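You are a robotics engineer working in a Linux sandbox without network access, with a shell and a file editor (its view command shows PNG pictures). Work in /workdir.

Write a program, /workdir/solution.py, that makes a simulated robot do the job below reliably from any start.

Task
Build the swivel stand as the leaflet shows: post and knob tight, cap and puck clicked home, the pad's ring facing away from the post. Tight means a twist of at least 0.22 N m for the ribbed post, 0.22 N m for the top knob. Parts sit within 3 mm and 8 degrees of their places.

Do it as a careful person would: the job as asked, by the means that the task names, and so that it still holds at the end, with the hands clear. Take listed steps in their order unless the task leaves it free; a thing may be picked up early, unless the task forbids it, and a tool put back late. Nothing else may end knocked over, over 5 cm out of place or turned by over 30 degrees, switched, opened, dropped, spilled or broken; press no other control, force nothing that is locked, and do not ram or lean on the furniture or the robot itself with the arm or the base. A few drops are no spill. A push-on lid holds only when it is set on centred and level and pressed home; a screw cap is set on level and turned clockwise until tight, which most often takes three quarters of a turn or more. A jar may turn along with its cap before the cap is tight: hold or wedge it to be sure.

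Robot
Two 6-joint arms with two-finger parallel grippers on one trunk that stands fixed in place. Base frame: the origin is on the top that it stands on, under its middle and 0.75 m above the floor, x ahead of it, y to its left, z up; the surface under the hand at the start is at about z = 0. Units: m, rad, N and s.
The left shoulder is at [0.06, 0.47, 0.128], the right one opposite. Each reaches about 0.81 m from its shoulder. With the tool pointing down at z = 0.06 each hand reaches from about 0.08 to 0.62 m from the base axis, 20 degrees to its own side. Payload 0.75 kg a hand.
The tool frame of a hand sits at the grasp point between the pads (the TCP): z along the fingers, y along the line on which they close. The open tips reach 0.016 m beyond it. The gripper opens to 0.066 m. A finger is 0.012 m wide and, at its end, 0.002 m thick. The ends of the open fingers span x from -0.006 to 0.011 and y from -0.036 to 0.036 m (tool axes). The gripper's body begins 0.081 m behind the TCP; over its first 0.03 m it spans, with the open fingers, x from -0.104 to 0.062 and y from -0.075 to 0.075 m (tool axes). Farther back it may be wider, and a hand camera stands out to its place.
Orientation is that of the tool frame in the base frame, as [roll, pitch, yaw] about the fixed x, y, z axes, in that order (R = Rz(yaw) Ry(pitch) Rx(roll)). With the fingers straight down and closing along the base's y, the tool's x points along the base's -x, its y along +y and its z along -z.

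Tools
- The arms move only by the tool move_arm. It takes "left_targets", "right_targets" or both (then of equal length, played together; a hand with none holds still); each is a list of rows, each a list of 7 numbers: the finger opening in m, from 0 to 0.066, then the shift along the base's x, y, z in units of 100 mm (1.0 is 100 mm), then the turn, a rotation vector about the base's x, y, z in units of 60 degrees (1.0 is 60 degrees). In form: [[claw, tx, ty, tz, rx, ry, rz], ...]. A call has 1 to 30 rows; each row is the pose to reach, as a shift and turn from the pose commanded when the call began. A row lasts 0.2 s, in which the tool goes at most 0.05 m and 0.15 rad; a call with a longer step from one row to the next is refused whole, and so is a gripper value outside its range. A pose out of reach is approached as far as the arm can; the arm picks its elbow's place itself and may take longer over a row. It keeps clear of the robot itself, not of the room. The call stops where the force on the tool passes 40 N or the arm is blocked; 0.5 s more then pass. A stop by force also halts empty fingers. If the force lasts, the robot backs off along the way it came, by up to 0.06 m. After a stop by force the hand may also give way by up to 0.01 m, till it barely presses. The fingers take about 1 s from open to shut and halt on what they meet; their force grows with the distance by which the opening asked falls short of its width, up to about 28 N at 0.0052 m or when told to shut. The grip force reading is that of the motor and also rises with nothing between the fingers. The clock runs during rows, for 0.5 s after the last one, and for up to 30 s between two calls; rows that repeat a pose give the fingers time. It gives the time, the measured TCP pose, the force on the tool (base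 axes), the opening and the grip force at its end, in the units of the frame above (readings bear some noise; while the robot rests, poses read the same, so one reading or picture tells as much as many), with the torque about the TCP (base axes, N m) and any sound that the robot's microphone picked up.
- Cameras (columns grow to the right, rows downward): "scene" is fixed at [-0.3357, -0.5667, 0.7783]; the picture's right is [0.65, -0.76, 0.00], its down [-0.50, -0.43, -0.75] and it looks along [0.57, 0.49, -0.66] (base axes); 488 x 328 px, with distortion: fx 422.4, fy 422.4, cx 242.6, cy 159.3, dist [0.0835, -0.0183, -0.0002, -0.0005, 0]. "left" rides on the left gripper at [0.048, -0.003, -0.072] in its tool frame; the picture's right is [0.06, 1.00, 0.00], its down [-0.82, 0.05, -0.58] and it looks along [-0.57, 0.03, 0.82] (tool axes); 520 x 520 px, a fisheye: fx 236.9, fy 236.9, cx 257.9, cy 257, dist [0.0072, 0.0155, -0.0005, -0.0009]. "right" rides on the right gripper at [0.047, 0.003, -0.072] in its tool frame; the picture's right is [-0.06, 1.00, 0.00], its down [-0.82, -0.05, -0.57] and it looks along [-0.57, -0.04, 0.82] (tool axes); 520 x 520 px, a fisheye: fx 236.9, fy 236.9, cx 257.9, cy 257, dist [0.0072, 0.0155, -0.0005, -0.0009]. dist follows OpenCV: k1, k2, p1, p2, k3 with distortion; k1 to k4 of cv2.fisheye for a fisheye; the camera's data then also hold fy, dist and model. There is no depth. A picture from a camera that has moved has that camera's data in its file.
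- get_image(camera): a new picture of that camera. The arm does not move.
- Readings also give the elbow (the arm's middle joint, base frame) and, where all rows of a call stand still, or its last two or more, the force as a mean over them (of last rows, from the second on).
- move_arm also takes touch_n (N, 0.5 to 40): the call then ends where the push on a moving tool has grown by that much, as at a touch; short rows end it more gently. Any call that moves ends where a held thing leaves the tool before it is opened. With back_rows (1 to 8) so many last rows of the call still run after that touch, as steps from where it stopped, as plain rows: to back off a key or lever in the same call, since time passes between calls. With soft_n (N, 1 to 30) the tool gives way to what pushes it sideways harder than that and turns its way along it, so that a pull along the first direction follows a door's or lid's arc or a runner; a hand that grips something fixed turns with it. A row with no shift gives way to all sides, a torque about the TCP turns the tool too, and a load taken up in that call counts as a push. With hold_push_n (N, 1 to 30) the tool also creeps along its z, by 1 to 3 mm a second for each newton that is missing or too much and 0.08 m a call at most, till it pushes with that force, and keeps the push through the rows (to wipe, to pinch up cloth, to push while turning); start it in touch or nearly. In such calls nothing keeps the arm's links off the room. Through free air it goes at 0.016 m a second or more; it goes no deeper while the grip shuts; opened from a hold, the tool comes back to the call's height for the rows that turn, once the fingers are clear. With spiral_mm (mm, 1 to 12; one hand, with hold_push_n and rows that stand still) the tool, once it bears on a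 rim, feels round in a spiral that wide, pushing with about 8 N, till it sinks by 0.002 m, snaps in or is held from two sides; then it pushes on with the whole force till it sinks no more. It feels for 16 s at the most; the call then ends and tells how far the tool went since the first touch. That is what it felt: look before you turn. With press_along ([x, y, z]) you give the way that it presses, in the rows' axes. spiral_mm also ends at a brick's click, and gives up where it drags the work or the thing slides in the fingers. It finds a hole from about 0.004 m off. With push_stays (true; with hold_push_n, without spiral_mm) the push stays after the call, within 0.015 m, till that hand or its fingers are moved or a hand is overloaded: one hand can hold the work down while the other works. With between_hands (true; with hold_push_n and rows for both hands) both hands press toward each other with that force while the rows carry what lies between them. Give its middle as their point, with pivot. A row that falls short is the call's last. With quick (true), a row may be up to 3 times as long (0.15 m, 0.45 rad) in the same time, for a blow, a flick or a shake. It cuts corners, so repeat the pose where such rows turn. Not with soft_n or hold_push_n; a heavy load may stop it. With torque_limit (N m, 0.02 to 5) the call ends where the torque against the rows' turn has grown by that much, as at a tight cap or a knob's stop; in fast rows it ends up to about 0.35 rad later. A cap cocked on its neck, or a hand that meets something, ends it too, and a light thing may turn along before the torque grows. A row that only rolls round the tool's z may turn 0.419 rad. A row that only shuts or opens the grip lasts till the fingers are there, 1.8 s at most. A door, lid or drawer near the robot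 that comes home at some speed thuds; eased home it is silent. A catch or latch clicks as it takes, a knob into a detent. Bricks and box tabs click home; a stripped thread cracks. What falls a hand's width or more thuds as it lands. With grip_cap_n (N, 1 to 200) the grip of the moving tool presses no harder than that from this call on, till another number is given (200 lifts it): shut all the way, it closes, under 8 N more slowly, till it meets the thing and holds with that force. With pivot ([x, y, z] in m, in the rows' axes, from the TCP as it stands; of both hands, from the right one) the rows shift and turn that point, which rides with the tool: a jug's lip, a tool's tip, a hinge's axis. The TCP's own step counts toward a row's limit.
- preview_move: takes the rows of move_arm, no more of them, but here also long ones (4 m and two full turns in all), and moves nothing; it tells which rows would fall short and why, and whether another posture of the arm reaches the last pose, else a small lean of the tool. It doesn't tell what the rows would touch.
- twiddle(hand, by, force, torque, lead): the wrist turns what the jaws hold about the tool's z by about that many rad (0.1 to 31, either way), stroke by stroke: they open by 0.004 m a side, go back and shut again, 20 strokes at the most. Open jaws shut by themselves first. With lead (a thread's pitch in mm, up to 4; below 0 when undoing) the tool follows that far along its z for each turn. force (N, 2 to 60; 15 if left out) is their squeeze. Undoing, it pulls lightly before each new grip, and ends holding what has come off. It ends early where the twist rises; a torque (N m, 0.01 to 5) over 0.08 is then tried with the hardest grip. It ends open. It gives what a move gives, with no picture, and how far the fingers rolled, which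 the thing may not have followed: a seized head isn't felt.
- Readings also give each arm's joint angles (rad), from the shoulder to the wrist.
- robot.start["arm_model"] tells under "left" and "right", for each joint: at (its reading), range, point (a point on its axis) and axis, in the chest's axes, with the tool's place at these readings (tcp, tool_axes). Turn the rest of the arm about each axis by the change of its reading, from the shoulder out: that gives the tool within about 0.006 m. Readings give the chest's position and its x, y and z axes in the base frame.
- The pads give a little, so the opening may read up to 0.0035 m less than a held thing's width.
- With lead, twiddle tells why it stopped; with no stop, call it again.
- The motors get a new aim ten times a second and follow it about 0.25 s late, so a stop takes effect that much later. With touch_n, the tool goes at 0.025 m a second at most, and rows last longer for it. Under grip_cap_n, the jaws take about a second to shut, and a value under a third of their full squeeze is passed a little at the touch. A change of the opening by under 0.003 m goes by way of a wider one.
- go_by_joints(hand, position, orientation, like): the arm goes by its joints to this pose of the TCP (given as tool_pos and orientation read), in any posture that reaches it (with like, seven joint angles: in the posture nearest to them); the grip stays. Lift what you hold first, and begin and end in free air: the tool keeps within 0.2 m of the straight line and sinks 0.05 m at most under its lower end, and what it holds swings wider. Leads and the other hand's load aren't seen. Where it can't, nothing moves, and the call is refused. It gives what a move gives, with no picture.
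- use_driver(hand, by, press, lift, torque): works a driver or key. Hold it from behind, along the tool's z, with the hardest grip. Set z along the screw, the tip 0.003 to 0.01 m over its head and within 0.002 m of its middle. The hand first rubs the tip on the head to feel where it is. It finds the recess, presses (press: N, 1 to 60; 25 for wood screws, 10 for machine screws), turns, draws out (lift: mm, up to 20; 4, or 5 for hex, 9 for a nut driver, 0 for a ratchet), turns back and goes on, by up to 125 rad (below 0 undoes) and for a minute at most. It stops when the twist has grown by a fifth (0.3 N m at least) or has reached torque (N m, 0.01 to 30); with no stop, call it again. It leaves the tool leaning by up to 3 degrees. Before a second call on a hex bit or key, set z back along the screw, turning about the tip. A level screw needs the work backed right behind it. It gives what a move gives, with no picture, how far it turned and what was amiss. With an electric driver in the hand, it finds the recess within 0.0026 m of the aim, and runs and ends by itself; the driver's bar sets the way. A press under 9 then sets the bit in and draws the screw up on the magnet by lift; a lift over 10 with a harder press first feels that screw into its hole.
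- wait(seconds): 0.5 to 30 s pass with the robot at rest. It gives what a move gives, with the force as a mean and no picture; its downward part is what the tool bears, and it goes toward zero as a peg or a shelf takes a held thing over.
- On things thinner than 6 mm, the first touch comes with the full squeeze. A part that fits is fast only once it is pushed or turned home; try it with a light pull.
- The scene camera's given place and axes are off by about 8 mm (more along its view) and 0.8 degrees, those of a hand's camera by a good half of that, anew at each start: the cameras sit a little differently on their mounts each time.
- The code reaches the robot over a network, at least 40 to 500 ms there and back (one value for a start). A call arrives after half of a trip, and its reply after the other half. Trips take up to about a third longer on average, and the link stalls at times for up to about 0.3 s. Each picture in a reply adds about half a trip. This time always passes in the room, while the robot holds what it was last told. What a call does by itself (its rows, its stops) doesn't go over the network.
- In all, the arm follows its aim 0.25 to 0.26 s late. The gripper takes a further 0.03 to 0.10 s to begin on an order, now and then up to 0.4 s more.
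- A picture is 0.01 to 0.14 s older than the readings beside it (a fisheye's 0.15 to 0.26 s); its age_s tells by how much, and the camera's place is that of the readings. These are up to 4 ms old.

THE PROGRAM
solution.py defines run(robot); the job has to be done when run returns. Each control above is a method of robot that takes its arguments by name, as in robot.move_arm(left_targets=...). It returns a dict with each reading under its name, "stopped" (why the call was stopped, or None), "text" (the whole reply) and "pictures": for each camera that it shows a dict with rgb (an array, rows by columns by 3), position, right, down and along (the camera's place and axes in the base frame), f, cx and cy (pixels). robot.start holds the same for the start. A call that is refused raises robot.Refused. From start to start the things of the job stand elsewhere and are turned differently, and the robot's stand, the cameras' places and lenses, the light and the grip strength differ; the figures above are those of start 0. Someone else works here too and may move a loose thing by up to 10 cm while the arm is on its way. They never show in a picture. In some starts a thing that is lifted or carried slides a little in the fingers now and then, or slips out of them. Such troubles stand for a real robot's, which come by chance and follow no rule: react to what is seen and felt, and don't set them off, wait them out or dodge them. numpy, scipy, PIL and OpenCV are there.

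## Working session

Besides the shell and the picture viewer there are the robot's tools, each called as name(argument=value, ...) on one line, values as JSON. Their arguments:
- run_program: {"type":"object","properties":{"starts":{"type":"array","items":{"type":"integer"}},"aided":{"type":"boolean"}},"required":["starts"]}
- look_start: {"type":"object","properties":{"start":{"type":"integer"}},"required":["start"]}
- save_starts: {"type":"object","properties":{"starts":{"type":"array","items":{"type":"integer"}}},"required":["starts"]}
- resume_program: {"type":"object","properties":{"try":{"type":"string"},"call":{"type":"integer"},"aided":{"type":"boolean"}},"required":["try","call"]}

Start 0 reads:
clock: 0.0
left_tool_pos: [0.3368, 0.1025, 0.2102]
left_orientation: [3.124, -0.014, 3.135]
left_force: [-0.5, -0.3, -0.4]
left_torque: [0.01, 0.01, -0.02]
left_grip_width: 0.066
left_grasp_force: 0.1
left_joint angles: [0.925, 0.377, 0.0, 1.114, 0.002, 1.674, 0.916]
left_elbow: [0.1601, 0.3381, 0.385]
right_tool_pos: [0.3992, -0.2511, 0.2107]
right_orientation: [-3.129, -0.016, -3.137]
right_force: [-0.3, 0.7, -0.1]
right_torque: [-0.04, 0.02, -0.02]
right_grip_width: 0.066
right_grasp_force: 0.0
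right_joint angles: [0.574, 0.164, 0.0, 1.421, -0.002, 1.58, 0.569]
right_elbow: [0.151, -0.411, 0.4139]
chest position: [-0.0, -0.0001, 0.1279]
chest axes: [[1.0, 0.0004, 0.0], [-0.0004, 1.0, 0.0], [0.0, 0.0, 1.0]]
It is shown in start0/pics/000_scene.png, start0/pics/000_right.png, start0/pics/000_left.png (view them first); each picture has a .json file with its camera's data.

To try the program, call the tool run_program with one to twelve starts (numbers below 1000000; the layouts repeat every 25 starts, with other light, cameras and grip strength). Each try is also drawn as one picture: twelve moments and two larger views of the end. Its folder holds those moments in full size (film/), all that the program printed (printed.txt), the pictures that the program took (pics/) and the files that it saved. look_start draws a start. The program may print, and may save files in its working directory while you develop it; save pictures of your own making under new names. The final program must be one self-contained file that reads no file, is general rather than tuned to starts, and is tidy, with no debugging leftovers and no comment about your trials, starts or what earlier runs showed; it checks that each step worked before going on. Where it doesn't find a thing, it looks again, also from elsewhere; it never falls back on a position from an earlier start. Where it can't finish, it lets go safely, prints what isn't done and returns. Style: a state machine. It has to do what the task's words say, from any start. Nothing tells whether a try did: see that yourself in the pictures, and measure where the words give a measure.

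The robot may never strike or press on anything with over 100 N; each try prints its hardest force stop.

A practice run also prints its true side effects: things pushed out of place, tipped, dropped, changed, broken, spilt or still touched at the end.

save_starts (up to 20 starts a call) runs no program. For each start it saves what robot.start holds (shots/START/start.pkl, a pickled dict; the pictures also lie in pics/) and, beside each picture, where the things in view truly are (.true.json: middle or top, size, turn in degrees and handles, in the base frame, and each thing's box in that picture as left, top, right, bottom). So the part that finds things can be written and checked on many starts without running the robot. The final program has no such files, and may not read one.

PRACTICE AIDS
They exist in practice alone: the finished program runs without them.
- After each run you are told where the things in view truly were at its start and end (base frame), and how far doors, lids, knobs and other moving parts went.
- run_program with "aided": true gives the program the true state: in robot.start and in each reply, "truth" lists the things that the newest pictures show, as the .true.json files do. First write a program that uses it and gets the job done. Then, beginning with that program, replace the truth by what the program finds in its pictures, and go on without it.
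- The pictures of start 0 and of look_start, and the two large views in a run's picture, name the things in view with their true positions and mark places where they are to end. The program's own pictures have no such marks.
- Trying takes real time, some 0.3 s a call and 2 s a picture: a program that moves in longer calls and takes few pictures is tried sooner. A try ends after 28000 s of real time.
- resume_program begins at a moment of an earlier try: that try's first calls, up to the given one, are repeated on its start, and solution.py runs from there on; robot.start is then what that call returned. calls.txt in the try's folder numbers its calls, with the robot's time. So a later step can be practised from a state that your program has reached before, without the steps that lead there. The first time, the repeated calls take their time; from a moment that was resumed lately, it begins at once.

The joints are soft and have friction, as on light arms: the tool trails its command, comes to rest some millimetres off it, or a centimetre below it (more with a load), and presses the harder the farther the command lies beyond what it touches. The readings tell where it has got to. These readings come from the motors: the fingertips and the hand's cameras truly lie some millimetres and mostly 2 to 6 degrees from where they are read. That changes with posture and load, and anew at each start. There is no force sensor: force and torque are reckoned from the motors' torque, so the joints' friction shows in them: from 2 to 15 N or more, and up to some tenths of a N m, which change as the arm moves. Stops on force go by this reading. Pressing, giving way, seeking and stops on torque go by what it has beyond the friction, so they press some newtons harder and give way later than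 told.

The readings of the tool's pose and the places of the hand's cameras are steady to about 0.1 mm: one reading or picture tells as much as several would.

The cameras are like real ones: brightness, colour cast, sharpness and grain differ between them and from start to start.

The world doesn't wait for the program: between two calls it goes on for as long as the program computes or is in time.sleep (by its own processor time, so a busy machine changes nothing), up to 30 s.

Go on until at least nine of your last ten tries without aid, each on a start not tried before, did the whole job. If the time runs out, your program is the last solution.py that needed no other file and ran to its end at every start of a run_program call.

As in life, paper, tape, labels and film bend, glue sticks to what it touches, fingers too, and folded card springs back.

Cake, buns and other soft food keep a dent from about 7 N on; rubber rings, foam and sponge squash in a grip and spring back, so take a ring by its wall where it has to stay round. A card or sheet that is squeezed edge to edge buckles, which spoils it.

```bash
cd /workdir; ls -laR . | head -50; cat start0/pics/*.json; nproc; free -g; python3 -c "import cv2, scipy, numpy; print(cv2.__version__, scipy.__version__, numpy.__version__)"
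```

```text
.:
total 16
drwxr-xr-x  4 agent agent 4096 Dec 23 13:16 .
drwxr-xr-x 22 root  root  4096 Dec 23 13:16 ..
drwxr-xr-x  2 agent agent 4096 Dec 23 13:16 pics
drwxr-xr-x  3 agent agent 4096 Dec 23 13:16 start0

./pics:
total 8
drwxr-xr-x 2 agent agent 4096 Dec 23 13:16 .
drwxr-xr-x 4 agent agent 4096 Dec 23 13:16 ..

./start0:
total 12
drwxr-xr-x 3 agent agent 4096 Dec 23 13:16 .
drwxr-xr-x 4 agent agent 4096 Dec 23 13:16 ..
drwxr-xr-x 2 agent agent 4096 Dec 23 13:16 pics

./start0/pics:
total 984
drwxr-xr-x 2 agent agent   4096 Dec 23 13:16 .
drwxr-xr-x 3 agent agent   4096 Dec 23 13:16 ..
-rw-r--r-- 1 agent agent    273 Jan  1  1970 000_left.json
-rw-r--r-- 1 agent agent 360440 Jan  1  1970 000_left.png
-rw-r--r-- 1 agent agent    277 Jan  1  1970 000_right.json
-rw-r--r-- 1 agent agent 385204 Jan  1  1970 000_right.png
-rw-r--r-- 1 agent agent    280 Jan  1  1970 000_scene.json
-rw-r--r-- 1 agent agent 233611 Jan  1  1970 000_scene.png
{"position": [0.2906, 0.0978, 0.2811], "right": [-0.0534, 0.9985, 0.0181], "down": [0.8245, 0.034, 0.5649], "along": [0.5633, 0.0451, -0.825], "f": 236.9, "cx": 257.9, "cy": 257.0, "fy": 236.9, "dist": [0.0072, 0.0155, -0.0005, -0.0009], "model": "fisheye", "age_s": 0.237}{"position": [0.3539, -0.2471, 0.2818], "right": [0.0545, 0.9984, -0.013], "down": [0.8258, -0.0378, 0.5626], "along": [0.5613, -0.0415, -0.8266], "f": 236.9, "cx": 257.9, "cy": 257.0, "fy": 236.9, "dist": [0.0072, 0.0155, -0.0005, -0.0009], "model": "fisheye", "age_s": 0.205}{"position": [-0.3357, -0.5667, 0.7783], "right": [0.6544, -0.7561, 0.0], "down": [-0.4996, -0.4325, -0.7506], "along": [0.5675, 0.4912, -0.6608], "f": 422.4, "cx": 242.6, "cy": 159.3, "fy": 422.4, "dist": [0.0835, -0.0183, -0.0002, -0.0005, 0], "model": "radial", "age_s": 0.061}2
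               total        used        free      shared  buff/cache   available
Mem:               3           0           3           0           0           3
Swap:              0           0           0
4.12.0 1.16.1 2.3.5
```

View /workdir/start0/pics/000_scene.png

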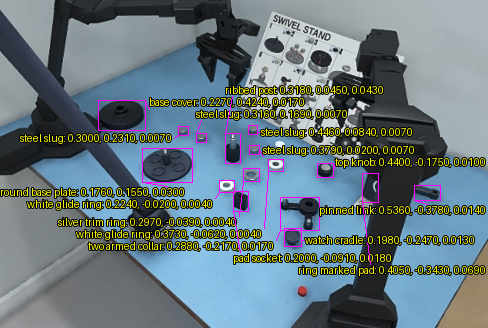

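View /workdir/start0/pics/000_right.png

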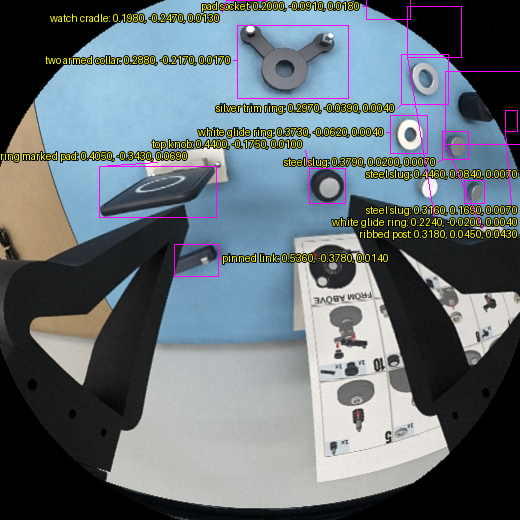

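View /workdir/start0/pics/000_left.png

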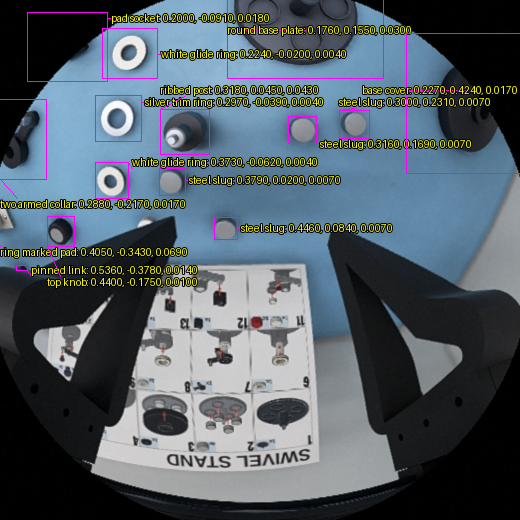

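save_starts(starts=[0,1,2,3,4,5,6,7,8,9,10,11,12,13,14,15,16,17,18,19])

```text
shots/0: start.pkl, pics/000_scene.true.json, pics/000_right.true.json, pics/000_left.true.json
shots/1: start.pkl, pics/000_scene.true.json, pics/000_right.true.json, pics/000_left.true.json
shots/2: start.pkl, pics/000_scene.true.json, pics/000_right.true.json, pics/000_left.true.json
shots/3: start.pkl, pics/000_scene.true.json, pics/000_right.true.json, pics/000_left.true.json
shots/4: start.pkl, pics/000_scene.true.json, pics/000_right.true.json, pics/000_left.true.json
shots/5: start.pkl, pics/000_scene.true.json, pics/000_right.true.json, pics/000_left.true.json
shots/6: start.pkl, pics/000_scene.true.json, pics/000_right.true.json, pics/000_left.true.json
shots/7: start.pkl, pics/000_scene.true.json, pics/000_right.true.json, pics/000_left.true.json
shots/8: start.pkl, pics/000_scene.true.json, pics/000_right.true.json, pics/000_left.true.json
shots/9: start.pkl, pics/000_scene.true.json, pics/000_right.true.json, pics/000_left.true.json
shots/10: start.pkl, pics/000_scene.true.json, pics/000_right.true.json, pics/000_left.true.json
shots/11: start.pkl, pics/000_scene.true.json, pics/000_right.true.json, pics/000_left.true.json
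shots/12: start.pkl, pics/000_scene.true.json, pics/000_right.true.json, pics/000_left.true.json
shots/13: start.pkl, pics/000_scene.true.json, pics/000_right.true.json, pics/000_left.true.json
shots/14: start.pkl, pics/000_scene.true.json, pics/000_right.true.json, pics/000_left.true.json
shots/15: start.pkl, pics/000_scene.true.json, pics/000_right.true.json, pics/000_left.true.json
shots/16: start.pkl, pics/000_scene.true.json, pics/000_right.true.json, pics/000_left.true.json
shots/17: start.pkl, pics/000_scene.true.json, pics/000_right.true.json, pics/000_left.true.json
shots/18: start.pkl, pics/000_scene.true.json, pics/000_right.true.json, pics/000_left.true.json
shots/19: start.pkl, pics/000_scene.true.json, pics/000_right.true.json, pics/000_left.true.json
```

look_start(start=1)

```text
clock: 0.0
left_tool_pos: [0.2869, 0.0122, 0.2088]
left_orientation: [3.121, -0.01, 3.133]
left_force: [-0.7, 0.6, 0.4]
left_torque: [0.0, 0.01, 0.0]
left_grip_width: 0.0661
left_grasp_force: 0.0
left_joint angles: [1.11, 0.628, 0.0, 0.698, 0.002, 1.84, 1.101]
left_elbow: [0.1598, 0.2688, 0.3361]
right_tool_pos: [0.2826, -0.3089, 0.3172]
right_orientation: [-3.133, -0.016, -3.14]
right_force: [0.7, 0.9, 0.4]
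right_torque: [0.02, -0.03, 0.01]
right_grip_width: 0.0661
right_grasp_force: 0.0
right_joint angles: [0.625, -0.229, 0.0, 1.518, 0.002, 1.871, 0.623]
right_elbow: [0.0519, -0.4761, 0.4341]
chest position: [-0.0002, 0.0001, 0.1282]
chest axes: [[1.0, 0.0, 0.0], [0.0, 1.0, 0.0], [0.0, 0.0, 1.0]]
pictures: runs/002_start1/pics/000_scene.png, runs/002_start1/pics/000_right.png, runs/002_start1/pics/000_left.png
```

```bash
cd /workdir; ls -R shots/0 runs; python3 -c "
import json,pickle
for c in ['scene']:
    d=json.load(open(f'shots/0/pics/000_{c}.true.json'))
    print(json.dumps(d)[:9000])
s=pickle.load(open('shots/0/start.pkl','rb'))
for k,v in s.items():
    if k!='pictures': print(k,':',v)
print({k:(v if k!='rgb' else v.shape) for k,v in s['pictures']['left'].items()})
"
```

```text
runs:
002_start1

runs/002_start1:
pics

runs/002_start1/pics:
000_left.json
000_left.png
000_right.json
000_right.png
000_scene.json
000_scene.png

shots/0:
pics
start.pkl

shots/0/pics:
000_left.json
000_left.png
000_left.true.json
000_right.json
000_right.png
000_right.true.json
000_scene.json
000_scene.png
000_scene.true.json
{"time_s": 0.0, "things": [{"name": "round base plate", "centre": [0.176, 0.155, 0.03], "size": [0.132, 0.132, 0.06], "yaw": -30.0, "tilt": 0, "foot_top_z": [0.0, 0.06], "box": [142, 148, 192, 182]}, {"name": "steel slug", "centre": [0.379, 0.02, 0.007], "size": [0.028, 0.028, 0.014], "yaw": -6.0, "tilt": 0, "foot_top_z": [0.0, 0.014], "box": [249, 145, 259, 154]}, {"name": "steel slug", "centre": [0.446, 0.084, 0.007], "size": [0.028, 0.028, 0.014], "yaw": 88.0, "tilt": 0, "foot_top_z": [0.0, 0.014], "box": [248, 125, 257, 134]}, {"name": "steel slug", "centre": [0.316, 0.169, 0.007], "size": [0.028, 0.028, 0.014], "yaw": -134.0, "tilt": 0, "foot_top_z": [0.0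, 0.014], "box": [196, 133, 206, 142]}, {"name": "steel slug", "centre": [0.3, 0.231, 0.007], "size": [0.028, 0.028, 0.014], "yaw": 4.0, "tilt": 0, "foot_top_z": [0.0, 0.014], "box": [178, 126, 188, 135]}, {"name": "base cover", "centre": [0.227, 0.424, 0.017], "size": [0.132, 0.132, 0.034], "yaw": 110.0, "tilt": 0, "foot_top_z": [0.0, 0.034], "box": [98, 100, 145, 130]}, {"name": "silver trim ring", "centre": [0.297, -0.039, 0.004], "size": [0.042, 0.04, 0.008], "yaw": 21.0, "tilt": 0, "foot_top_z": [0.0, 0.008], "box": [243, 168, 259, 181]}, {"name": "white glide ring", "centre": [0.224, -0.02, 0.004], "size": [0.039, 0.037, 0.008], "yaw": -34.0, "tilt": 0, "foot_top_z": [0.0, 0.008], "box": [219, 180, 234, 192]}, {"name": "white glide ring", "centre": [0.373, -0.062, 0.004], "size": [0.039, 0.037, 0.008], "yaw": 168.0, "tilt": 0, "foot_top_z": [0.0, 0.008], "box": [268, 159, 283, 171]}, {"name": "two armed collar", "centre": [0.288, -0.217, 0.017], "size": [0.079, 0.1, 0.034], "yaw": 165.0, "tilt": 0, "foot_top_z": [0.0, 0.034], "box": [280, 197, 319, 230]}, {"name": "pinned link", "centre": [0.536, -0.378, 0.014], "size": [0.11, 0.021, 0.028], "yaw": -73.0, "tilt": 0, "foot_top_z": [0.0, 0.028], "box": [414, 185, 440, 200]}, {"name": "pad socket", "centre": [0.2, -0.091, 0.018], "size": [0.032, 0.02, 0.036], "yaw": -76.0, "tilt": 0, "foot_top_z": [0.0, 0.036], "box": [233, 191, 248, 211]}, {"name": "ring marked pad", "centre": [0.405, -0.343, 0.069], "size": [0.086, 0.008, 0.123], "yaw": -90.0, "tilt": 0, "foot_top_z": [0.007, 0.13], "box": [362, 173, 378, 202]}, {"name": "watch cradle", "centre": [0.198, -0.247, 0.013], "size": [0.036, 0.036, 0.026], "yaw": 81.0, "tilt": 0, "foot_top_z": [0.0, 0.026], "box": [284, 228, 301, 246]}, {"name": "ribbed post", "centre": [0.318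, 0.045, 0.043], "size": [0.039, 0.039, 0.086], "yaw": 18.0, "tilt": 0, "foot_top_z": [0.0, 0.086], "box": [225, 133, 240, 163]}, {"name": "top knob", "centre": [0.44, -0.175, 0.01], "size": [0.038, 0.038, 0.02], "yaw": 149.0, "tilt": 0, "foot_top_z": [0.0, 0.02], "box": [317, 163, 333, 177]}]}
stopped : None
text : clock: 0.0
left_tool_pos: [0.3368, 0.1025, 0.2102]
left_orientation: [3.124, -0.014, 3.135]
left_force: [-0.5, -0.3, -0.4]
left_torque: [0.01, 0.01, -0.02]
left_grip_width: 0.066
left_grasp_force: 0.1
left_joint angles: [0.925, 0.377, 0.0, 1.114, 0.002, 1.674, 0.916]
left_elbow: [0.1601, 0.3381, 0.385]
right_tool_pos: [0.3992, -0.2511, 0.2107]
right_orientation: [-3.129, -0.016, -3.137]
right_force: [-0.3, 0.7, -0.1]
right_torque: [-0.04, 0.02, -0.02]
right_grip_width: 0.066
right_grasp_force: 0.0
right_joint angles: [0.574, 0.164, 0.0, 1.421, -0.002, 1.58, 0.569]
right_elbow: [0.151, -0.411, 0.4139]
chest position: [-0.0, -0.0001, 0.1279]
chest axes: [[1.0, 0.0004, 0.0], [-0.0004, 1.0, 0.0], [0.0, 0.0, 1.0]]
clock : 0.0
left_tool_pos : [0.3368, 0.1025, 0.2102]
left_orientation : [3.124, -0.014, 3.135]
left_force : [-0.5, -0.3, -0.4]
left_torque : [0.01, 0.01, -0.02]
left_grip_width : 0.066
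left_grasp_force : 0.1
left_joint angles : [0.925, 0.377, 0.0, 1.114, 0.002, 1.674, 0.916]
left_elbow : [0.1601, 0.3381, 0.385]
right_tool_pos : [0.3992, -0.2511, 0.2107]
right_orientation : [-3.129, -0.016, -3.137]
right_force : [-0.3, 0.7, -0.1]
right_torque : [-0.04, 0.02, -0.02]
right_grip_width : 0.066
right_grasp_force : 0.0
right_joint angles : [0.574, 0.164, 0.0, 1.421, -0.002, 1.58, 0.569]
right_elbow : [0.151, -0.411, 0.4139]
chest position : [-0.0, -0.0001, 0.1279]
chest axes : [[1.0, 0.0004, 0.0], [-0.0004, 1.0, 0.0], [0.0, 0.0, 1.0]]
arm_model : {'left': {'at': [0.92502, 0.37612, 0.0, 1.11317, 0.00122, 1.67429, 0.917], 'range': [[-3.05433, 3.05433], [-1.81514, 1.22173], [0.0, 0.0], [0.03491, 3.10669], [-3.05433, 3.05433], [-1.8326, 2.19911], [-3.05433, 3.05433]], 'point': [[0.06, 0.47, -0.048], [0.06, 0.47, 0.0], [0.06, 0.47, 0.0], [0.1597, 0.3378, 0.2572], [0.2796, 0.1786, 0.2735], [0.3396, 0.099, 0.2816], [0.3381, 0.1007, 0.1769]], 'axis': [[0.0, 0.0, -1.0], [0.7986, 0.6018, 0.0], [0.0, 0.0, 0.0], [0.7986, 0.6018, 0.0], [-0.5999, 0.796, -0.0813], [0.7987, 0.6018, -0.0013], [0.0143, -0.0168, 0.9998]], 'slides': [False, False, False, False, False, False, False], 'tcp': [0.3368, 0.1023, 0.0819], 'tool_axes': [[-0.9999, 0.0071, 0.0136], [0.0074, 0.9998, 0.0167], [-0.0135, 0.0168, -0.9998]]}, 'right': {'at': [0.57421, 0.16371, 0.0, 1.42035, -0.0014, 1.57882, 0.56915], 'range': [[-3.05433, 3.05433], [-1.81514, 1.22173], [0.0, 0.0], [0.03491, 3.10669], [-3.05433, 3.05433], [-1.8326, 2.19911], [-3.05433, 3.05433]], 'point': [[0.06, -0.47, -0.048], [0.06, -0.47, 0.0], [0.06, -0.47, 0.0], [0.1504, -0.4115, 0.2863], [0.3183, -0.3029, 0.2837], [0.4023, -0.2486, 0.2823], [0.4005, -0.2499, 0.1776]], 'axis': [[0.0, 0.0, 1.0], [-0.5431, 0.8396, 0.0], [0.0, 0.0, 0.0], [-0.5431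, 0.8396, 0.0], [0.8396, 0.5431, -0.0132], [-0.5432, 0.8396, -0.0014], [-0.0172, -0.0127, -0.9998]], 'slides': [False, False, False, False, False, False, False], 'tcp': [0.3989, -0.2511, 0.0826], 'tool_axes': [[-0.9999, -0.0041, 0.0164], [-0.0043, 0.9999, -0.0127], [-0.0164, -0.0127, -0.9998]]}}
{'position': array([0.2906, 0.0978, 0.2811]), 'right': array([-0.0534,  0.9985,  0.0181]), 'down': array([0.8245, 0.034 , 0.5649]), 'along': array([ 0.5633,  0.0451, -0.825 ]), 'f': 236.9, 'cx': 257.9, 'cy': 257.0, 'fy': 236.9, 'dist': array([ 0.0072,  0.0155, -0.0005, -0.0009]), 'model': 'fisheye', 'age_s': 0.237, 'rgb': (520, 520, 3)}
```

save_starts(starts=[20,21,22,23,24])

```text
shots/20: start.pkl, pics/000_scene.true.json, pics/000_right.true.json, pics/000_left.true.json
shots/21: start.pkl, pics/000_scene.true.json, pics/000_right.true.json, pics/000_left.true.json
shots/22: start.pkl, pics/000_scene.true.json, pics/000_right.true.json, pics/000_left.true.json
shots/23: start.pkl, pics/000_scene.true.json, pics/000_right.true.json, pics/000_left.true.json
shots/24: start.pkl, pics/000_scene.true.json, pics/000_right.true.json, pics/000_left.true.json
```

View /workdir/runs/002_start1/pics/000_scene.png

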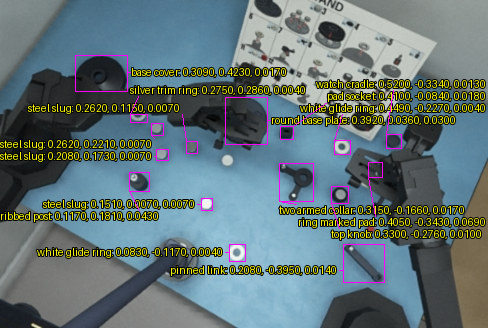

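```bash
cd /workdir; mkdir -p tmp; cat > tmp/sheet.py <<'E'
import pickle,cv2,numpy as np,json
for g in range(5):
    ims=[]
    for s in range(g*6,min(25,g*6+6)):
        st=pickle.load(open(f'shots/{s}/start.pkl','rb'))
        im=st['pictures']['scene']['rgb'][:,:,::-1]
        im=cv2.resize(im,None,fx=1.8,fy=1.8,interpolation=cv2.INTER_CUBIC)
        cv2.putText(im,str(s),(5,25),0,1,(0,0,255),2)
        ims.append(im)
    while len(ims)<6: ims.append(np.zeros_like(ims[0]))
    cv2.imwrite(f'tmp/scene{g}.png',np.vstack([np.hstack(ims[i:i+2]) for i in (0,2,4)]))
for s in range(25):
    st=pickle.load(open(f'shots/{s}/start.pkl','rb'))
    p=st['pictures']
    print(s,p['scene']['position'],p['scene']['f'],p['scene']['rgb'].shape,p['left']['f'],p['right']['f'],st['left_tool_pos'],st['right_tool_pos'],st['arm_model']['left']['point'][1],st['chest position'])
E
python3 tmp/sheet.py
```

```text
0 [-0.3357 -0.5667  0.7783] 422.4 (328, 488, 3) 236.9 236.9 [0.3368, 0.1025, 0.2102] [0.3992, -0.2511, 0.2107] [0.06, 0.47, 0.0] [-0.0, -0.0001, 0.1279]
1 [ 0.0265 -0.1678  1.1025] 441.9 (328, 488, 3) 236.9 236.9 [0.2869, 0.0122, 0.2088] [0.2826, -0.3089, 0.3172] [0.06, 0.47, 0.0] [-0.0002, 0.0001, 0.1282]
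2 [-0.0539 -0.9615  0.5126] 435.8 (328, 488, 3) 236.9 236.9 [0.288, -0.0067, 0.2087] [0.3162, -0.2742, 0.2987] [0.06, 0.47, 0.0] [0.0, -0.0001, 0.1279]
3 [-0.1831 -0.1462  1.3445] 441.9 (328, 488, 3) 236.9 236.9 [0.2893, 0.2048, 0.3053] [0.3443, -0.0694, 0.2093] [0.06, 0.47, 0.0] [0.0, -0.0001, 0.1279]
4 [-0.0387 -0.2412  1.0673] 364.5 (328, 488, 3) 236.9 236.9 [0.3448, 0.0719, 0.2086] [0.2899, -0.2032, 0.2745] [0.06, 0.47, 0.0] [-0.0001, -0.0001, 0.128]
5 [-0.0455 -0.7082  0.7672] 399.4 (328, 488, 3) 236.9 236.9 [0.3049, 0.1796, 0.2552] [0.3479, -0.0509, 0.209] [0.06, 0.47, 0.0] [0.0001, -0.0, 0.128]
6 [-0.0191  0.2138  1.0817] 347.9 (328, 488, 3) 236.9 236.9 [0.3944, 0.4689, 0.2018] [0.3426, -0.4485, 0.3078] [0.06, 0.47, 0.0] [-0.0001, -0.0001, 0.128]
7 [-0.1611  0.0944  1.0201] 345.4 (328, 488, 3) 236.9 236.9 [0.3429, 0.0824, 0.2087] [0.2982, -0.1889, 0.249] [0.06, 0.47, 0.0] [0.0001, 0.0001, 0.1279]
8 [-0.1319  0.169   1.3503] 441.9 (328, 488, 3) 236.9 236.9 [0.3388, 0.0972, 0.2094] [0.3024, -0.1829, 0.2706] [0.06, 0.47, 0.0] [-0.0001, 0.0001, 0.1281]
9 [ 0.0391 -0.1725  1.0945] 373.4 (328, 488, 3) 236.9 236.9 [0.3456, 0.068, 0.2086] [0.2879, -0.2062, 0.2892] [0.06, 0.47, 0.0] [-0.0002, 0.0001, 0.128]
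10 [0.0269 0.0023 1.1168] 374.6 (328, 488, 3) 236.9 236.9 [0.3491, 0.0491, 0.2088] [0.3291, -0.258, 0.2727] [0.06, 0.47, 0.0] [-0.0002, -0.0001, 0.1279]
11 [ 0.0393 -0.2142  1.0449] 346.3 (328, 488, 3) 236.9 236.9 [0.3945, 0.4689, 0.2022] [0.3364, -0.37, 0.3111] [0.06, 0.47, 0.0] [-0.0001, 0.0, 0.1279]
12 [-0.1401 -0.0505  1.366 ] 441.9 (328, 488, 3) 236.9 236.9 [0.3409, 0.0919, 0.2352] [0.3579, -0.2147, 0.2111] [0.06, 0.47, 0.0] [0.0001, 0.0, 0.1279]
13 [-0.1579  0.162   1.3614] 441.9 (328, 488, 3) 236.9 236.9 [0.3416, 0.0871, 0.2095] [0.3939, -0.2673, 0.2109] [0.06, 0.47, 0.0] [-0.0002, -0.0, 0.1279]
14 [-0.2043  0.2523  1.3079] 441.9 (328, 488, 3) 236.9 236.9 [0.3225, 0.1442, 0.2582] [0.3269, -0.1291, 0.2099] [0.06, 0.47, 0.0] [0.0003, 0.0001, 0.1281]
15 [0.0708 0.3119 1.1104] 311.7 (328, 488, 3) 236.9 236.9 [0.3503, 0.0373, 0.2088] [0.3253, -0.3653, 0.3251] [0.06, 0.47, 0.0] [0.0, 0.0, 0.128]
16 [ 0.044  -0.0098  1.087 ] 399.0 (328, 488, 3) 236.9 236.9 [0.2872, -0.0082, 0.2086] [0.4085, -0.399, 0.2599] [0.06, 0.47, 0.0] [0.0001, 0.0001, 0.1279]
17 [-0.0574  0.1069  1.1062] 393.9 (328, 488, 3) 236.9 236.9 [0.3429, 0.0781, 0.2093] [0.3, -0.1872, 0.2577] [0.06, 0.47, 0.0] [-0.0, 0.0001, 0.1279]
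18 [-0.093  -0.596   0.8943] 371.7 (328, 488, 3) 236.9 236.9 [0.2872, -0.0098, 0.2083] [0.3083, -0.3828, 0.2829] [0.06, 0.47, 0.0] [-0.0, -0.0001, 0.128]
19 [0.0518 0.0078 1.1112] 399.8 (328, 488, 3) 236.9 236.9 [0.287, 0.0093, 0.2087] [0.2976, -0.2945, 0.3354] [0.06, 0.47, 0.0] [0.0001, -0.0002, 0.128]
20 [-0.4512 -1.3942  0.8346] 441.9 (328, 488, 3) 236.9 236.9 [0.3498, 0.0426, 0.2084] [0.3018, -0.1832, 0.2458] [0.06, 0.47, 0.0] [-0.0, -0.0001, 0.1278]
21 [-0.0882  0.0284  1.041 ] 385.1 (328, 488, 3) 236.9 236.9 [0.288, 0.0134, 0.2322] [0.3003, -0.2916, 0.3093] [0.06, 0.47, 0.0] [-0.0, -0.0001, 0.128]
22 [-0.0938  0.1995  1.4588] 441.9 (328, 488, 3) 236.9 236.9 [0.3475, 0.0591, 0.2081] [0.3339, -0.2516, 0.2716] [0.06, 0.47, 0.0] [-0.0001, -0.0001, 0.1278]
23 [0.0462 0.163  1.1663] 403.5 (328, 488, 3) 236.9 236.9 [0.3945, 0.4703, 0.202] [0.2708, -0.2288, 0.3089] [0.06, 0.47, 0.0] [-0.0, -0.0, 0.1279]
24 [0.0436 0.2511 1.059 ] 313.7 (328, 488, 3) 236.9 236.9 [0.2875, 0.0034, 0.2086] [0.2841, -0.2108, 0.3102] [0.06, 0.47, 0.0] [0.0, 0.0001, 0.1282]
```

View /workdir/tmp/scene0.png

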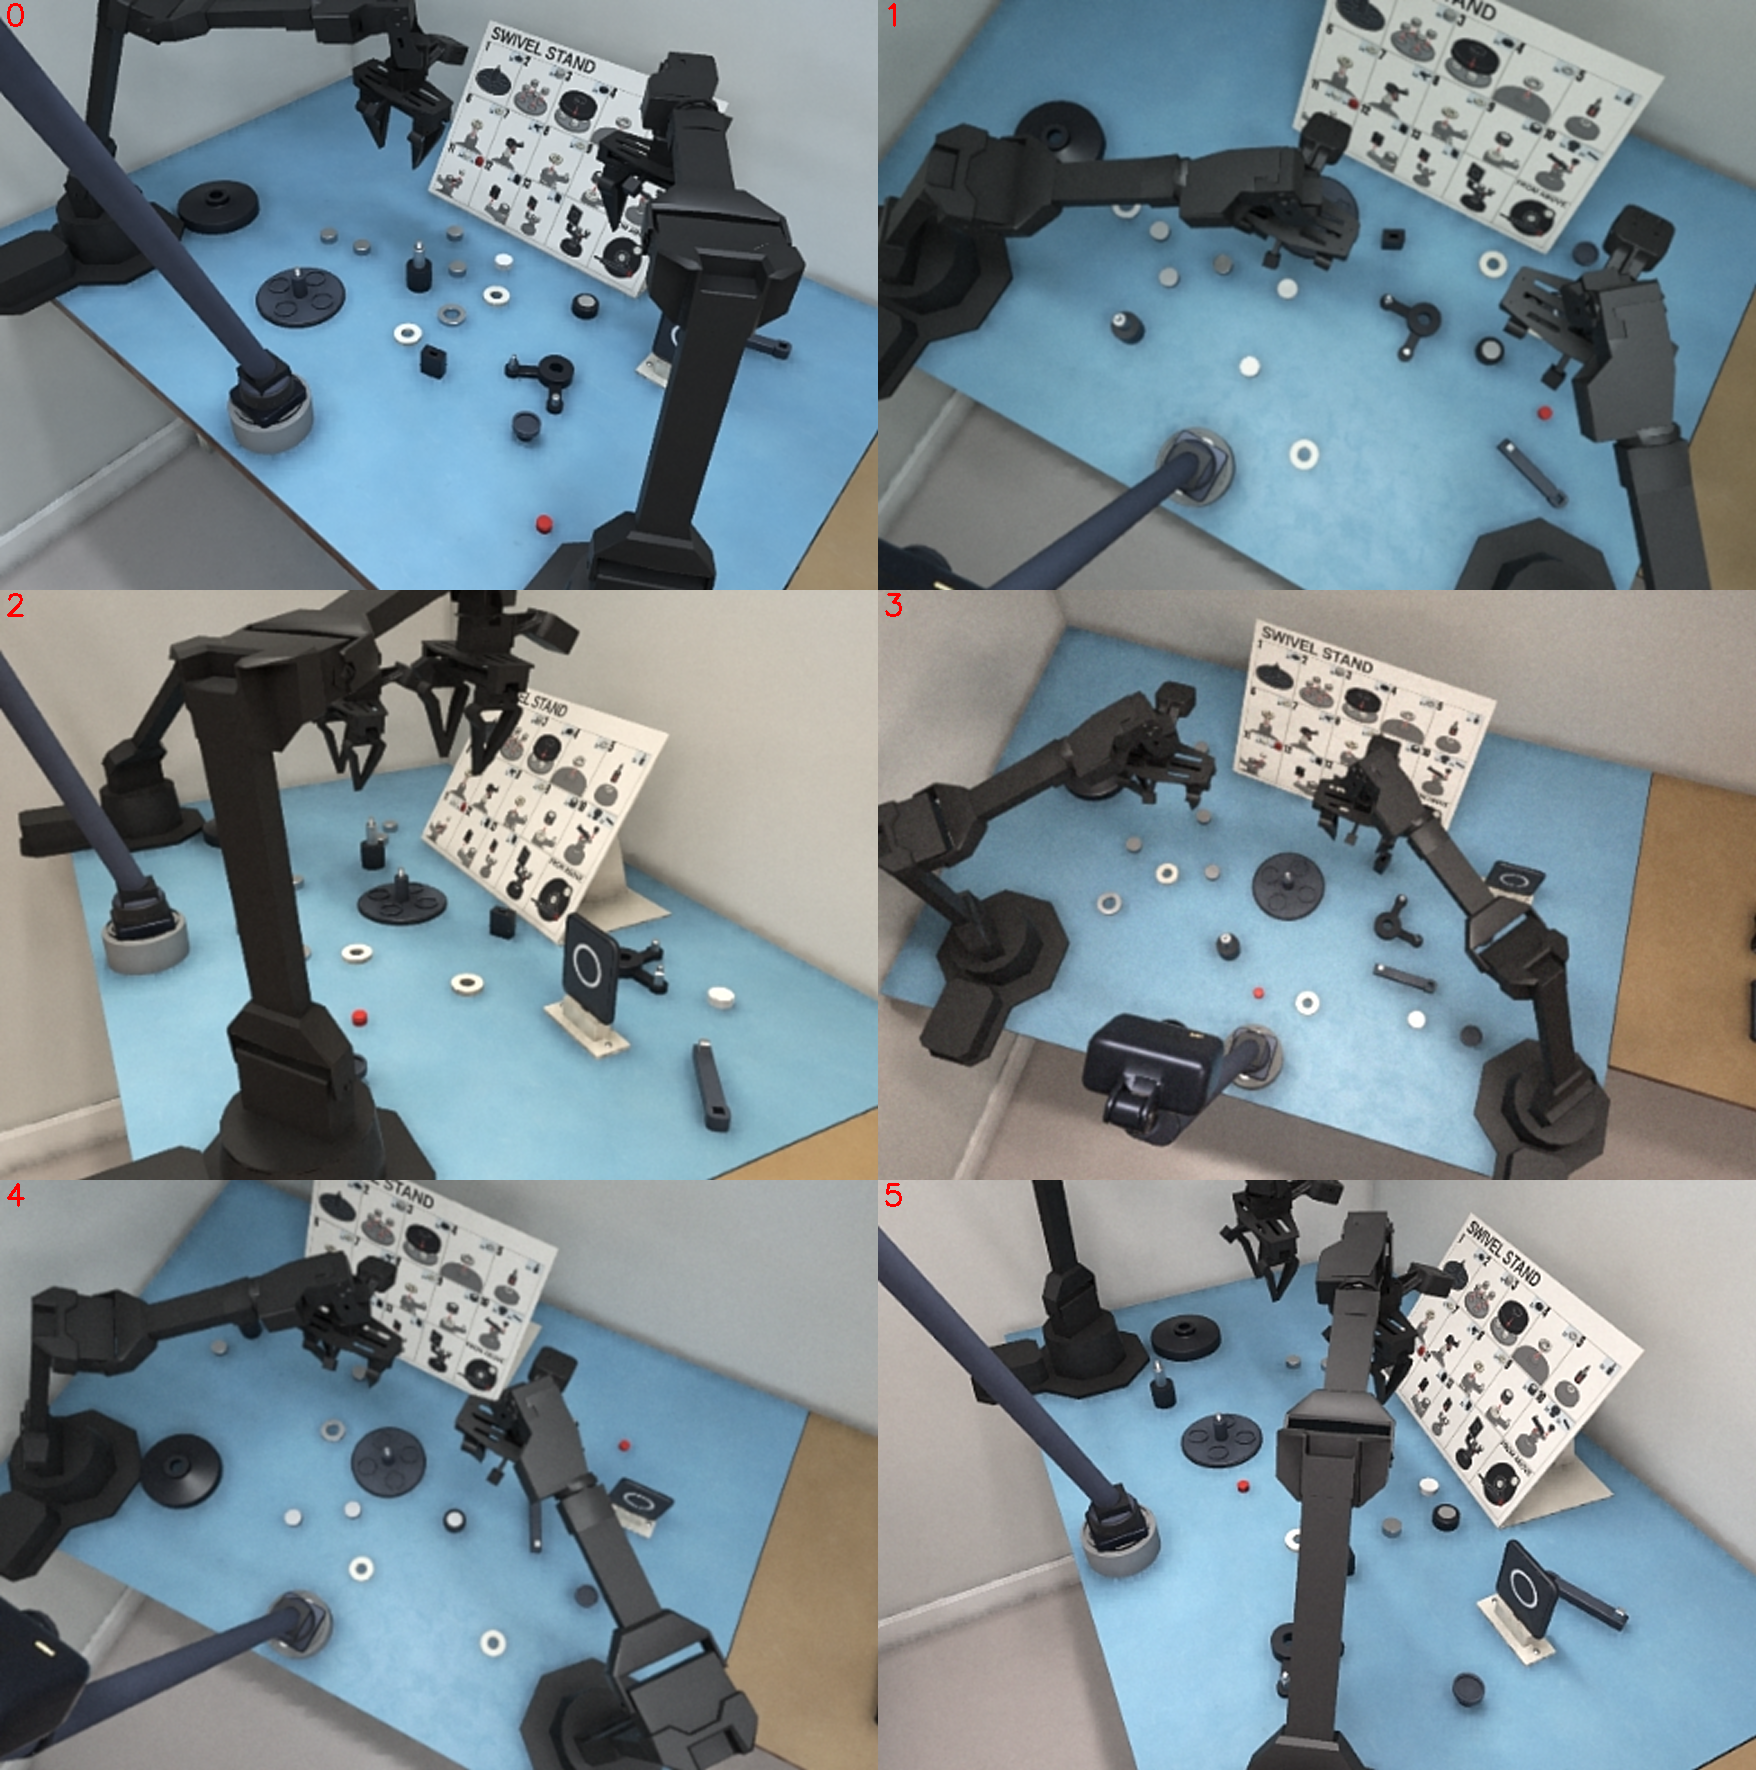

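```bash
cd /workdir; cat > tmp/tab.py <<'E'
import json,collections,numpy as np
D=collections.defaultdict(list)
keys=set()
for s in range(25):
    seen=set()
    for c in ['scene','left','right']:
        d=json.load(open(f'shots/{s}/pics/000_{c}.true.json'))
        keys|=set(d.keys())
        for t in d['things']:
            keys|=set(t.keys())
            k=(t['name'],tuple(t.get('centre',t.get('top',[0]))))
            if k in seen: continue
            seen.add(k)
            D[t['name']].append((s,t))
print(keys)
for n,l in D.items():
    c=np.array([t['centre'] for s,t in l]); sz=np.array([t['size'] for s,t in l])
    print(n,len(l),'min',c.min(0),'max',c.max(0),'size',sz.min(0),sz.max(0),'tilt',max(t['tilt'] for s,t in l))
for n in ['round base plate','base cover','ring marked pad']:
    print(n,[(s,t['centre'][:2],t['yaw']) for s,t in D[n]])
E
python3 tmp/tab.py; python3 -c "import matplotlib; print(matplotlib.__version__)"; pip list 2>/dev/null | head -50; which gcc g++ cc
```

```text
{'yaw', 'name', 'time_s', 'size', 'box', 'foot_top_z', 'things', 'tilt', 'centre'}
round base plate 25 min [ 0.133 -0.082  0.03 ] max [0.407 0.157 0.03 ] size [0.132 0.132 0.06 ] [0.132 0.132 0.06 ] tilt 0
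steel slug 100 min [ 0.057 -0.138  0.007] max [0.56  0.441 0.007] size [0.028 0.028 0.014] [0.028 0.028 0.014] tilt 0
base cover 25 min [0.132 0.266 0.017] max [0.441 0.493 0.017] size [0.132 0.132 0.034] [0.132 0.132 0.034] tilt 0
silver trim ring 25 min [ 0.108 -0.092  0.004] max [0.506 0.365 0.004] size [0.042 0.04  0.008] [0.042 0.04  0.008] tilt 0
white glide ring 50 min [ 0.083 -0.378  0.004] max [0.567 0.252 0.004] size [0.039 0.037 0.008] [0.039 0.037 0.008] tilt 0
two armed collar 25 min [ 0.051 -0.477  0.017] max [0.552 0.134 0.017] size [0.079 0.1   0.034] [0.079 0.1   0.034] tilt 0
pinned link 25 min [ 0.112 -0.53   0.014] max [ 0.584 -0.136  0.014] size [0.11  0.021 0.028] [0.11  0.021 0.028] tilt 0
pad socket 25 min [ 0.086 -0.456  0.018] max [ 0.514 -0.084  0.018] size [0.032 0.02  0.036] [0.032 0.02  0.036] tilt 0
ring marked pad 25 min [ 0.405 -0.393  0.069] max [ 0.405 -0.343  0.069] size [0.086 0.008 0.123] [0.086 0.008 0.123] tilt 0
watch cradle 25 min [ 0.072 -0.497  0.013] max [ 0.523 -0.104  0.013] size [0.036 0.036 0.026] [0.036 0.036 0.026] tilt 0
ribbed post 25 min [ 0.082 -0.001  0.043] max [0.447 0.426 0.043] size [0.039 0.039 0.086] [0.039 0.039 0.086] tilt 0
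top knob 25 min [ 0.079 -0.32   0.01 ] max [0.506 0.128 0.01 ] size [0.038 0.038 0.02 ] [0.038 0.038 0.02 ] tilt 0
round base plate [(0, [0.176, 0.155], -30.0), (1, [0.392, 0.036], 174.0), (2, [0.35, -0.02], 176.0), (3, [0.311, 0.035], 32.0), (4, [0.308, 0.009], -91.0), (5, [0.202, 0.157], -74.0), (6, [0.307, 0.028], -90.0), (7, [0.278, -0.009], 1.0), (8, [0.35, 0.058], 113.0), (9, [0.299, 0.051], -96.0), (10, [0.303, 0.052], -91.0), (11, [0.162, 0.007], -172.0), (12, [0.363, -0.003], 52.0), (13, [0.256, 0.081], 56.0), (14, [0.305, 0.037], -90.0), (15, [0.322, -0.082], 12.0), (16, [0.3, 0.029], -84.0), (17, [0.133, 0.045], 92.0), (18, [0.206, 0.024], 175.0), (19, [0.294, -0.065], -8.0), (20, [0.263, 0.035], -109.0), (21, [0.189, -0.003], 24.0), (22, [0.348, 0.006], 153.0), (23, [0.407, 0.001], 107.0), (24, [0.342, 0.062], -97.0)]
base cover [(0, [0.227, 0.424], 110.0), (1, [0.309, 0.423], 131.0), (2, [0.208, 0.365], 97.0), (3, [0.435, 0.455], -177.0), (4, [0.133, 0.313], -105.0), (5, [0.243, 0.46], -144.0), (6, [0.383, 0.414], 128.0), (7, [0.251, 0.406], -160.0), (8, [0.332, 0.353], -94.0), (9, [0.175, 0.309], -18.0), (10, [0.132, 0.266], 175.0), (11, [0.347, 0.371], 22.0), (12, [0.231, 0.386], 161.0), (13, [0.441, 0.434], 118.0), (14, [0.253, 0.358], -1.0), (15, [0.175, 0.329], 110.0), (16, [0.354, 0.35], -50.0), (17, [0.253, 0.493], -45.0), (18, [0.223, 0.397], -40.0), (19, [0.271, 0.362], -6.0), (20, [0.235, 0.401], 169.0), (21, [0.241, 0.392], 179.0), (22, [0.356, 0.413], 106.0), (23, [0.225, 0.458], -94.0), (24, [0.334, 0.347], -167.0)]
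ring marked pad [(0, [0.405, -0.343], -90.0), (1, [0.405, -0.343], -90.0), (2, [0.405, -0.393], -90.0), (3, [0.405, -0.343], -90.0), (4, [0.405, -0.393], -90.0), (5, [0.405, -0.343], -90.0), (6, [0.405, -0.343], -90.0), (7, [0.405, -0.343], -90.0), (8, [0.405, -0.343], -90.0), (9, [0.405, -0.343], -90.0), (10, [0.405, -0.343], -90.0), (11, [0.405, -0.343], -90.0), (12, [0.405, -0.343], -90.0), (13, [0.405, -0.343], -90.0), (14, [0.405, -0.343], -90.0), (15, [0.405, -0.343], -90.0), (16, [0.405, -0.343], -90.0), (17, [0.405, -0.343], -90.0), (18, [0.405, -0.343], -90.0), (19, [0.405, -0.343], -90.0), (20, [0.405, -0.343], -90.0), (21, [0.405, -0.393], -90.0), (22, [0.405, -0.343], -90.0), (23, [0.405, -0.343], -90.0), (24, [0.405, -0.343], -90.0)]Traceback (most recent call last):
  File "<string>", line 1, in <module>
    import matplotlib; print(matplotlib.__version__)
    ^^^^^^^^^^^^^^^^^
ModuleNotFoundError: No module named 'matplotlib'
which: no gcc in (/usr/local/sbin:/usr/local/bin:/usr/sbin:/usr/bin:/sbin:/bin)
which: no g++ in (/usr/local/sbin:/usr/local/bin:/usr/sbin:/usr/bin:/sbin:/bin)
which: no cc in (/usr/local/sbin:/usr/local/bin:/usr/sbin:/usr/bin:/sbin:/bin)
```

```bash
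cd /workdir; cat > geo.py <<'E'
import numpy as np, cv2, pickle, json
def camR(p): return np.stack([p['right'],p['down'],p['along']],1).astype(float)
def K(p): return np.array([[p['f'],0,p['cx']],[0,p.get('fy',p['f']),p['cy']],[0,0,1.]])
def rays(p,uv):
    uv=np.asarray(uv,float).reshape(-1,1,2)
    if p.get('model')=='fisheye': n=cv2.fisheye.undistortPoints(uv,K(p),np.array(p['dist'],float))
    else: n=cv2.undistortPoints(uv,K(p),np.array(p['dist'],float))
    n=n.reshape(-1,2); d=np.c_[n,np.ones(len(n))]@camR(p).T
    return d/np.linalg.norm(d,axis=1)[:,None]
def proj(p,X):
    X=(np.asarray(X,float).reshape(-1,3)-p['position'])@camR(p)
    if p.get('model')=='fisheye':
        r=np.hypot(X[:,0],X[:,1]); th=np.arctan2(r,X[:,2]); k=p['dist']; t2=th*th
        td=th*(1+t2*(k[0]+t2*(k[1]+t2*(k[2]+t2*k[3]))))
        s=td/np.maximum(r,1e-12)
        return np.c_[p['cx']+p['f']*s*X[:,0],p['cy']+p['f']*s*X[:,1]]
    return cv2.projectPoints(X,np.zeros(3),np.zeros(3),K(p),np.array(p['dist'],float))[0].reshape(-1,2)
def onz(p,uv,z=0):
    d=rays(p,uv); o=np.array(p['position']); return o+d*((z-o[2])/d[:,2])[:,None]
def tri(obs):
    A=np.zeros((3,3));b=np.zeros(3)
    for p,uv in obs:
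        d=rays(p,uv)[0]; M=np.eye(3)-np.outer(d,d); A+=M; b+=M@np.array(p['position'])
    return np.linalg.solve(A,b)
def shot(s): return pickle.load(open(f'/workdir/shots/{s}/start.pkl','rb'))
E
python3 -c "
from geo import *
P=lambda s:shot(s)['pictures']['scene']
print(onz(P(0),np.array([[429,192],[641,296]])/1.8))
print(onz(P(1),np.array([[1293-878,128],[1553-878,252]])/1.8))
print(tri([(P(0),np.array([490,21])/1.8),(P(3),np.array([1256-878,620-590])/1.8),(P(5),np.array([1472-878,1213-1180])/1.8)]))
print(tri([(P(1),np.array([1664-878,74])/1.8),(P(3),np.array([1496-878,700-590])/1.8),(P(5),np.array([1644-878,1350-1180])/1.8)]))
"
```

```text
[[ 0.5189632   0.19135158  0.        ]
 [ 0.51978991 -0.2368885   0.        ]]
[[ 0.51541903  0.12604429  0.        ]
 [ 0.5147448  -0.30201756  0.        ]]
[0.65063908 0.17596718 0.27585977]
[ 0.58536725 -0.25601904  0.31547863]
```

```bash
cd /workdir; cat > explib.py <<'E'
import numpy as np, cv2, pickle, time, os
from scipy.spatial.transform import Rotation as Rot
DOWN=np.diag([-1.,1,-1])
def rz(a): return Rot.from_rotvec([0,0,a]).as_matrix()
def ry(a): return Rot.from_rotvec([0,a,0]).as_matrix()
def rx(a): return Rot.from_rotvec([a,0,0]).as_matrix()
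class X:
    def __init__(s,robot):
        s.r=robot; s.last=robot.start; s.cmd={}; s.grip={}; s.log=[]
        for h in('left','right'):
            s.cmd[h]=s.pose(h); s.grip[h]=0.066
    def pose(s,h):
        return np.array(s.last[h+'_tool_pos']),Rot.from_euler('xyz',s.last[h+'_orientation']).as_matrix()
    def go(s,h,p=None,R=None,g=None,v=0.04,w=0.13,hold=0,**kw):
        p0,R0=s.cmd[h]; p=p0 if p is None else np.array(p,float); R=R0 if R is None else R
        if g is not None: s.grip[h]=g
        d=p-p0; rv=Rot.from_matrix(R@R0.T).as_rotvec()
        n=int(max(1,np.ceil(np.linalg.norm(d)/v),np.ceil(np.linalg.norm(rv)/w)))
        if n+hold>30:
            s.go(h,p0+d/2,Rot.from_rotvec(rv/2).as_matrix()@R0,v=v,w=w,**kw)
            return s.go(h,p,R,v=v,w=w,hold=hold,**kw)
        rows=[[s.grip[h],*(d*k/n*10),*(rv*k/n/(np.pi/3))] for k in list(range(1,n+1))+[n]*hold]
        s.last=s.r.move_arm(**{h+'_targets':[[float(x) for x in r] for r in rows]},**kw)
        s.cmd[h]=(p,R)
        q,Q=s.pose(h)
        print(h,'cmd',p.round(4),'err',((q-p)*1000).round(1),np.degrees(Rot.from_matrix(Q@R.T).as_rotvec()).round(2),'F',s.last[h+'_force'],'T',s.last[h+'_torque'],'g',s.last[h+'_grip_width'],s.last[h+'_grasp_force'],'t',s.last['clock'],s.last['stopped'],list(s.last['pictures']))
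        return s.last
    def pic(s,c,tag=''):
        r=s.r.get_image(camera=c)
        s.log.append(dict(tag=tag,cam=c,pic=r['pictures'][c],read={k:v for k,v in s.last.items() if k not in('pictures','text')},truth=r.get('truth')))
        return r
    def save(s): pickle.dump(s.log,open('log.pkl','wb'))
E
cat explib.py > solution.py; cat >> solution.py <<'E'
def run(robot):
    x=X(robot)
    print(os.getcwd(),[a for a in dir(robot) if not a.startswith('_')])
    print(robot.start.get('truth'))
    t=time.time()
    r=x.go('right',[0.3,-0.45,0.3]); print(r['text']); print(r.keys(),time.time()-t)
    for y in (0.12,0.04,-0.04,-0.12):
        for z,xx in ((0.26,0.53),(0.18,0.49),(0.11,0.455)):
            x.go('left',[xx,y,z],ry(-0.9)@DOWN)
            t=time.time();r=x.pic('left'); print(time.time()-t)
    print(r['text'],r.keys())
    x.pic('scene')
    x.save()
E
```

```text
(no output)
```

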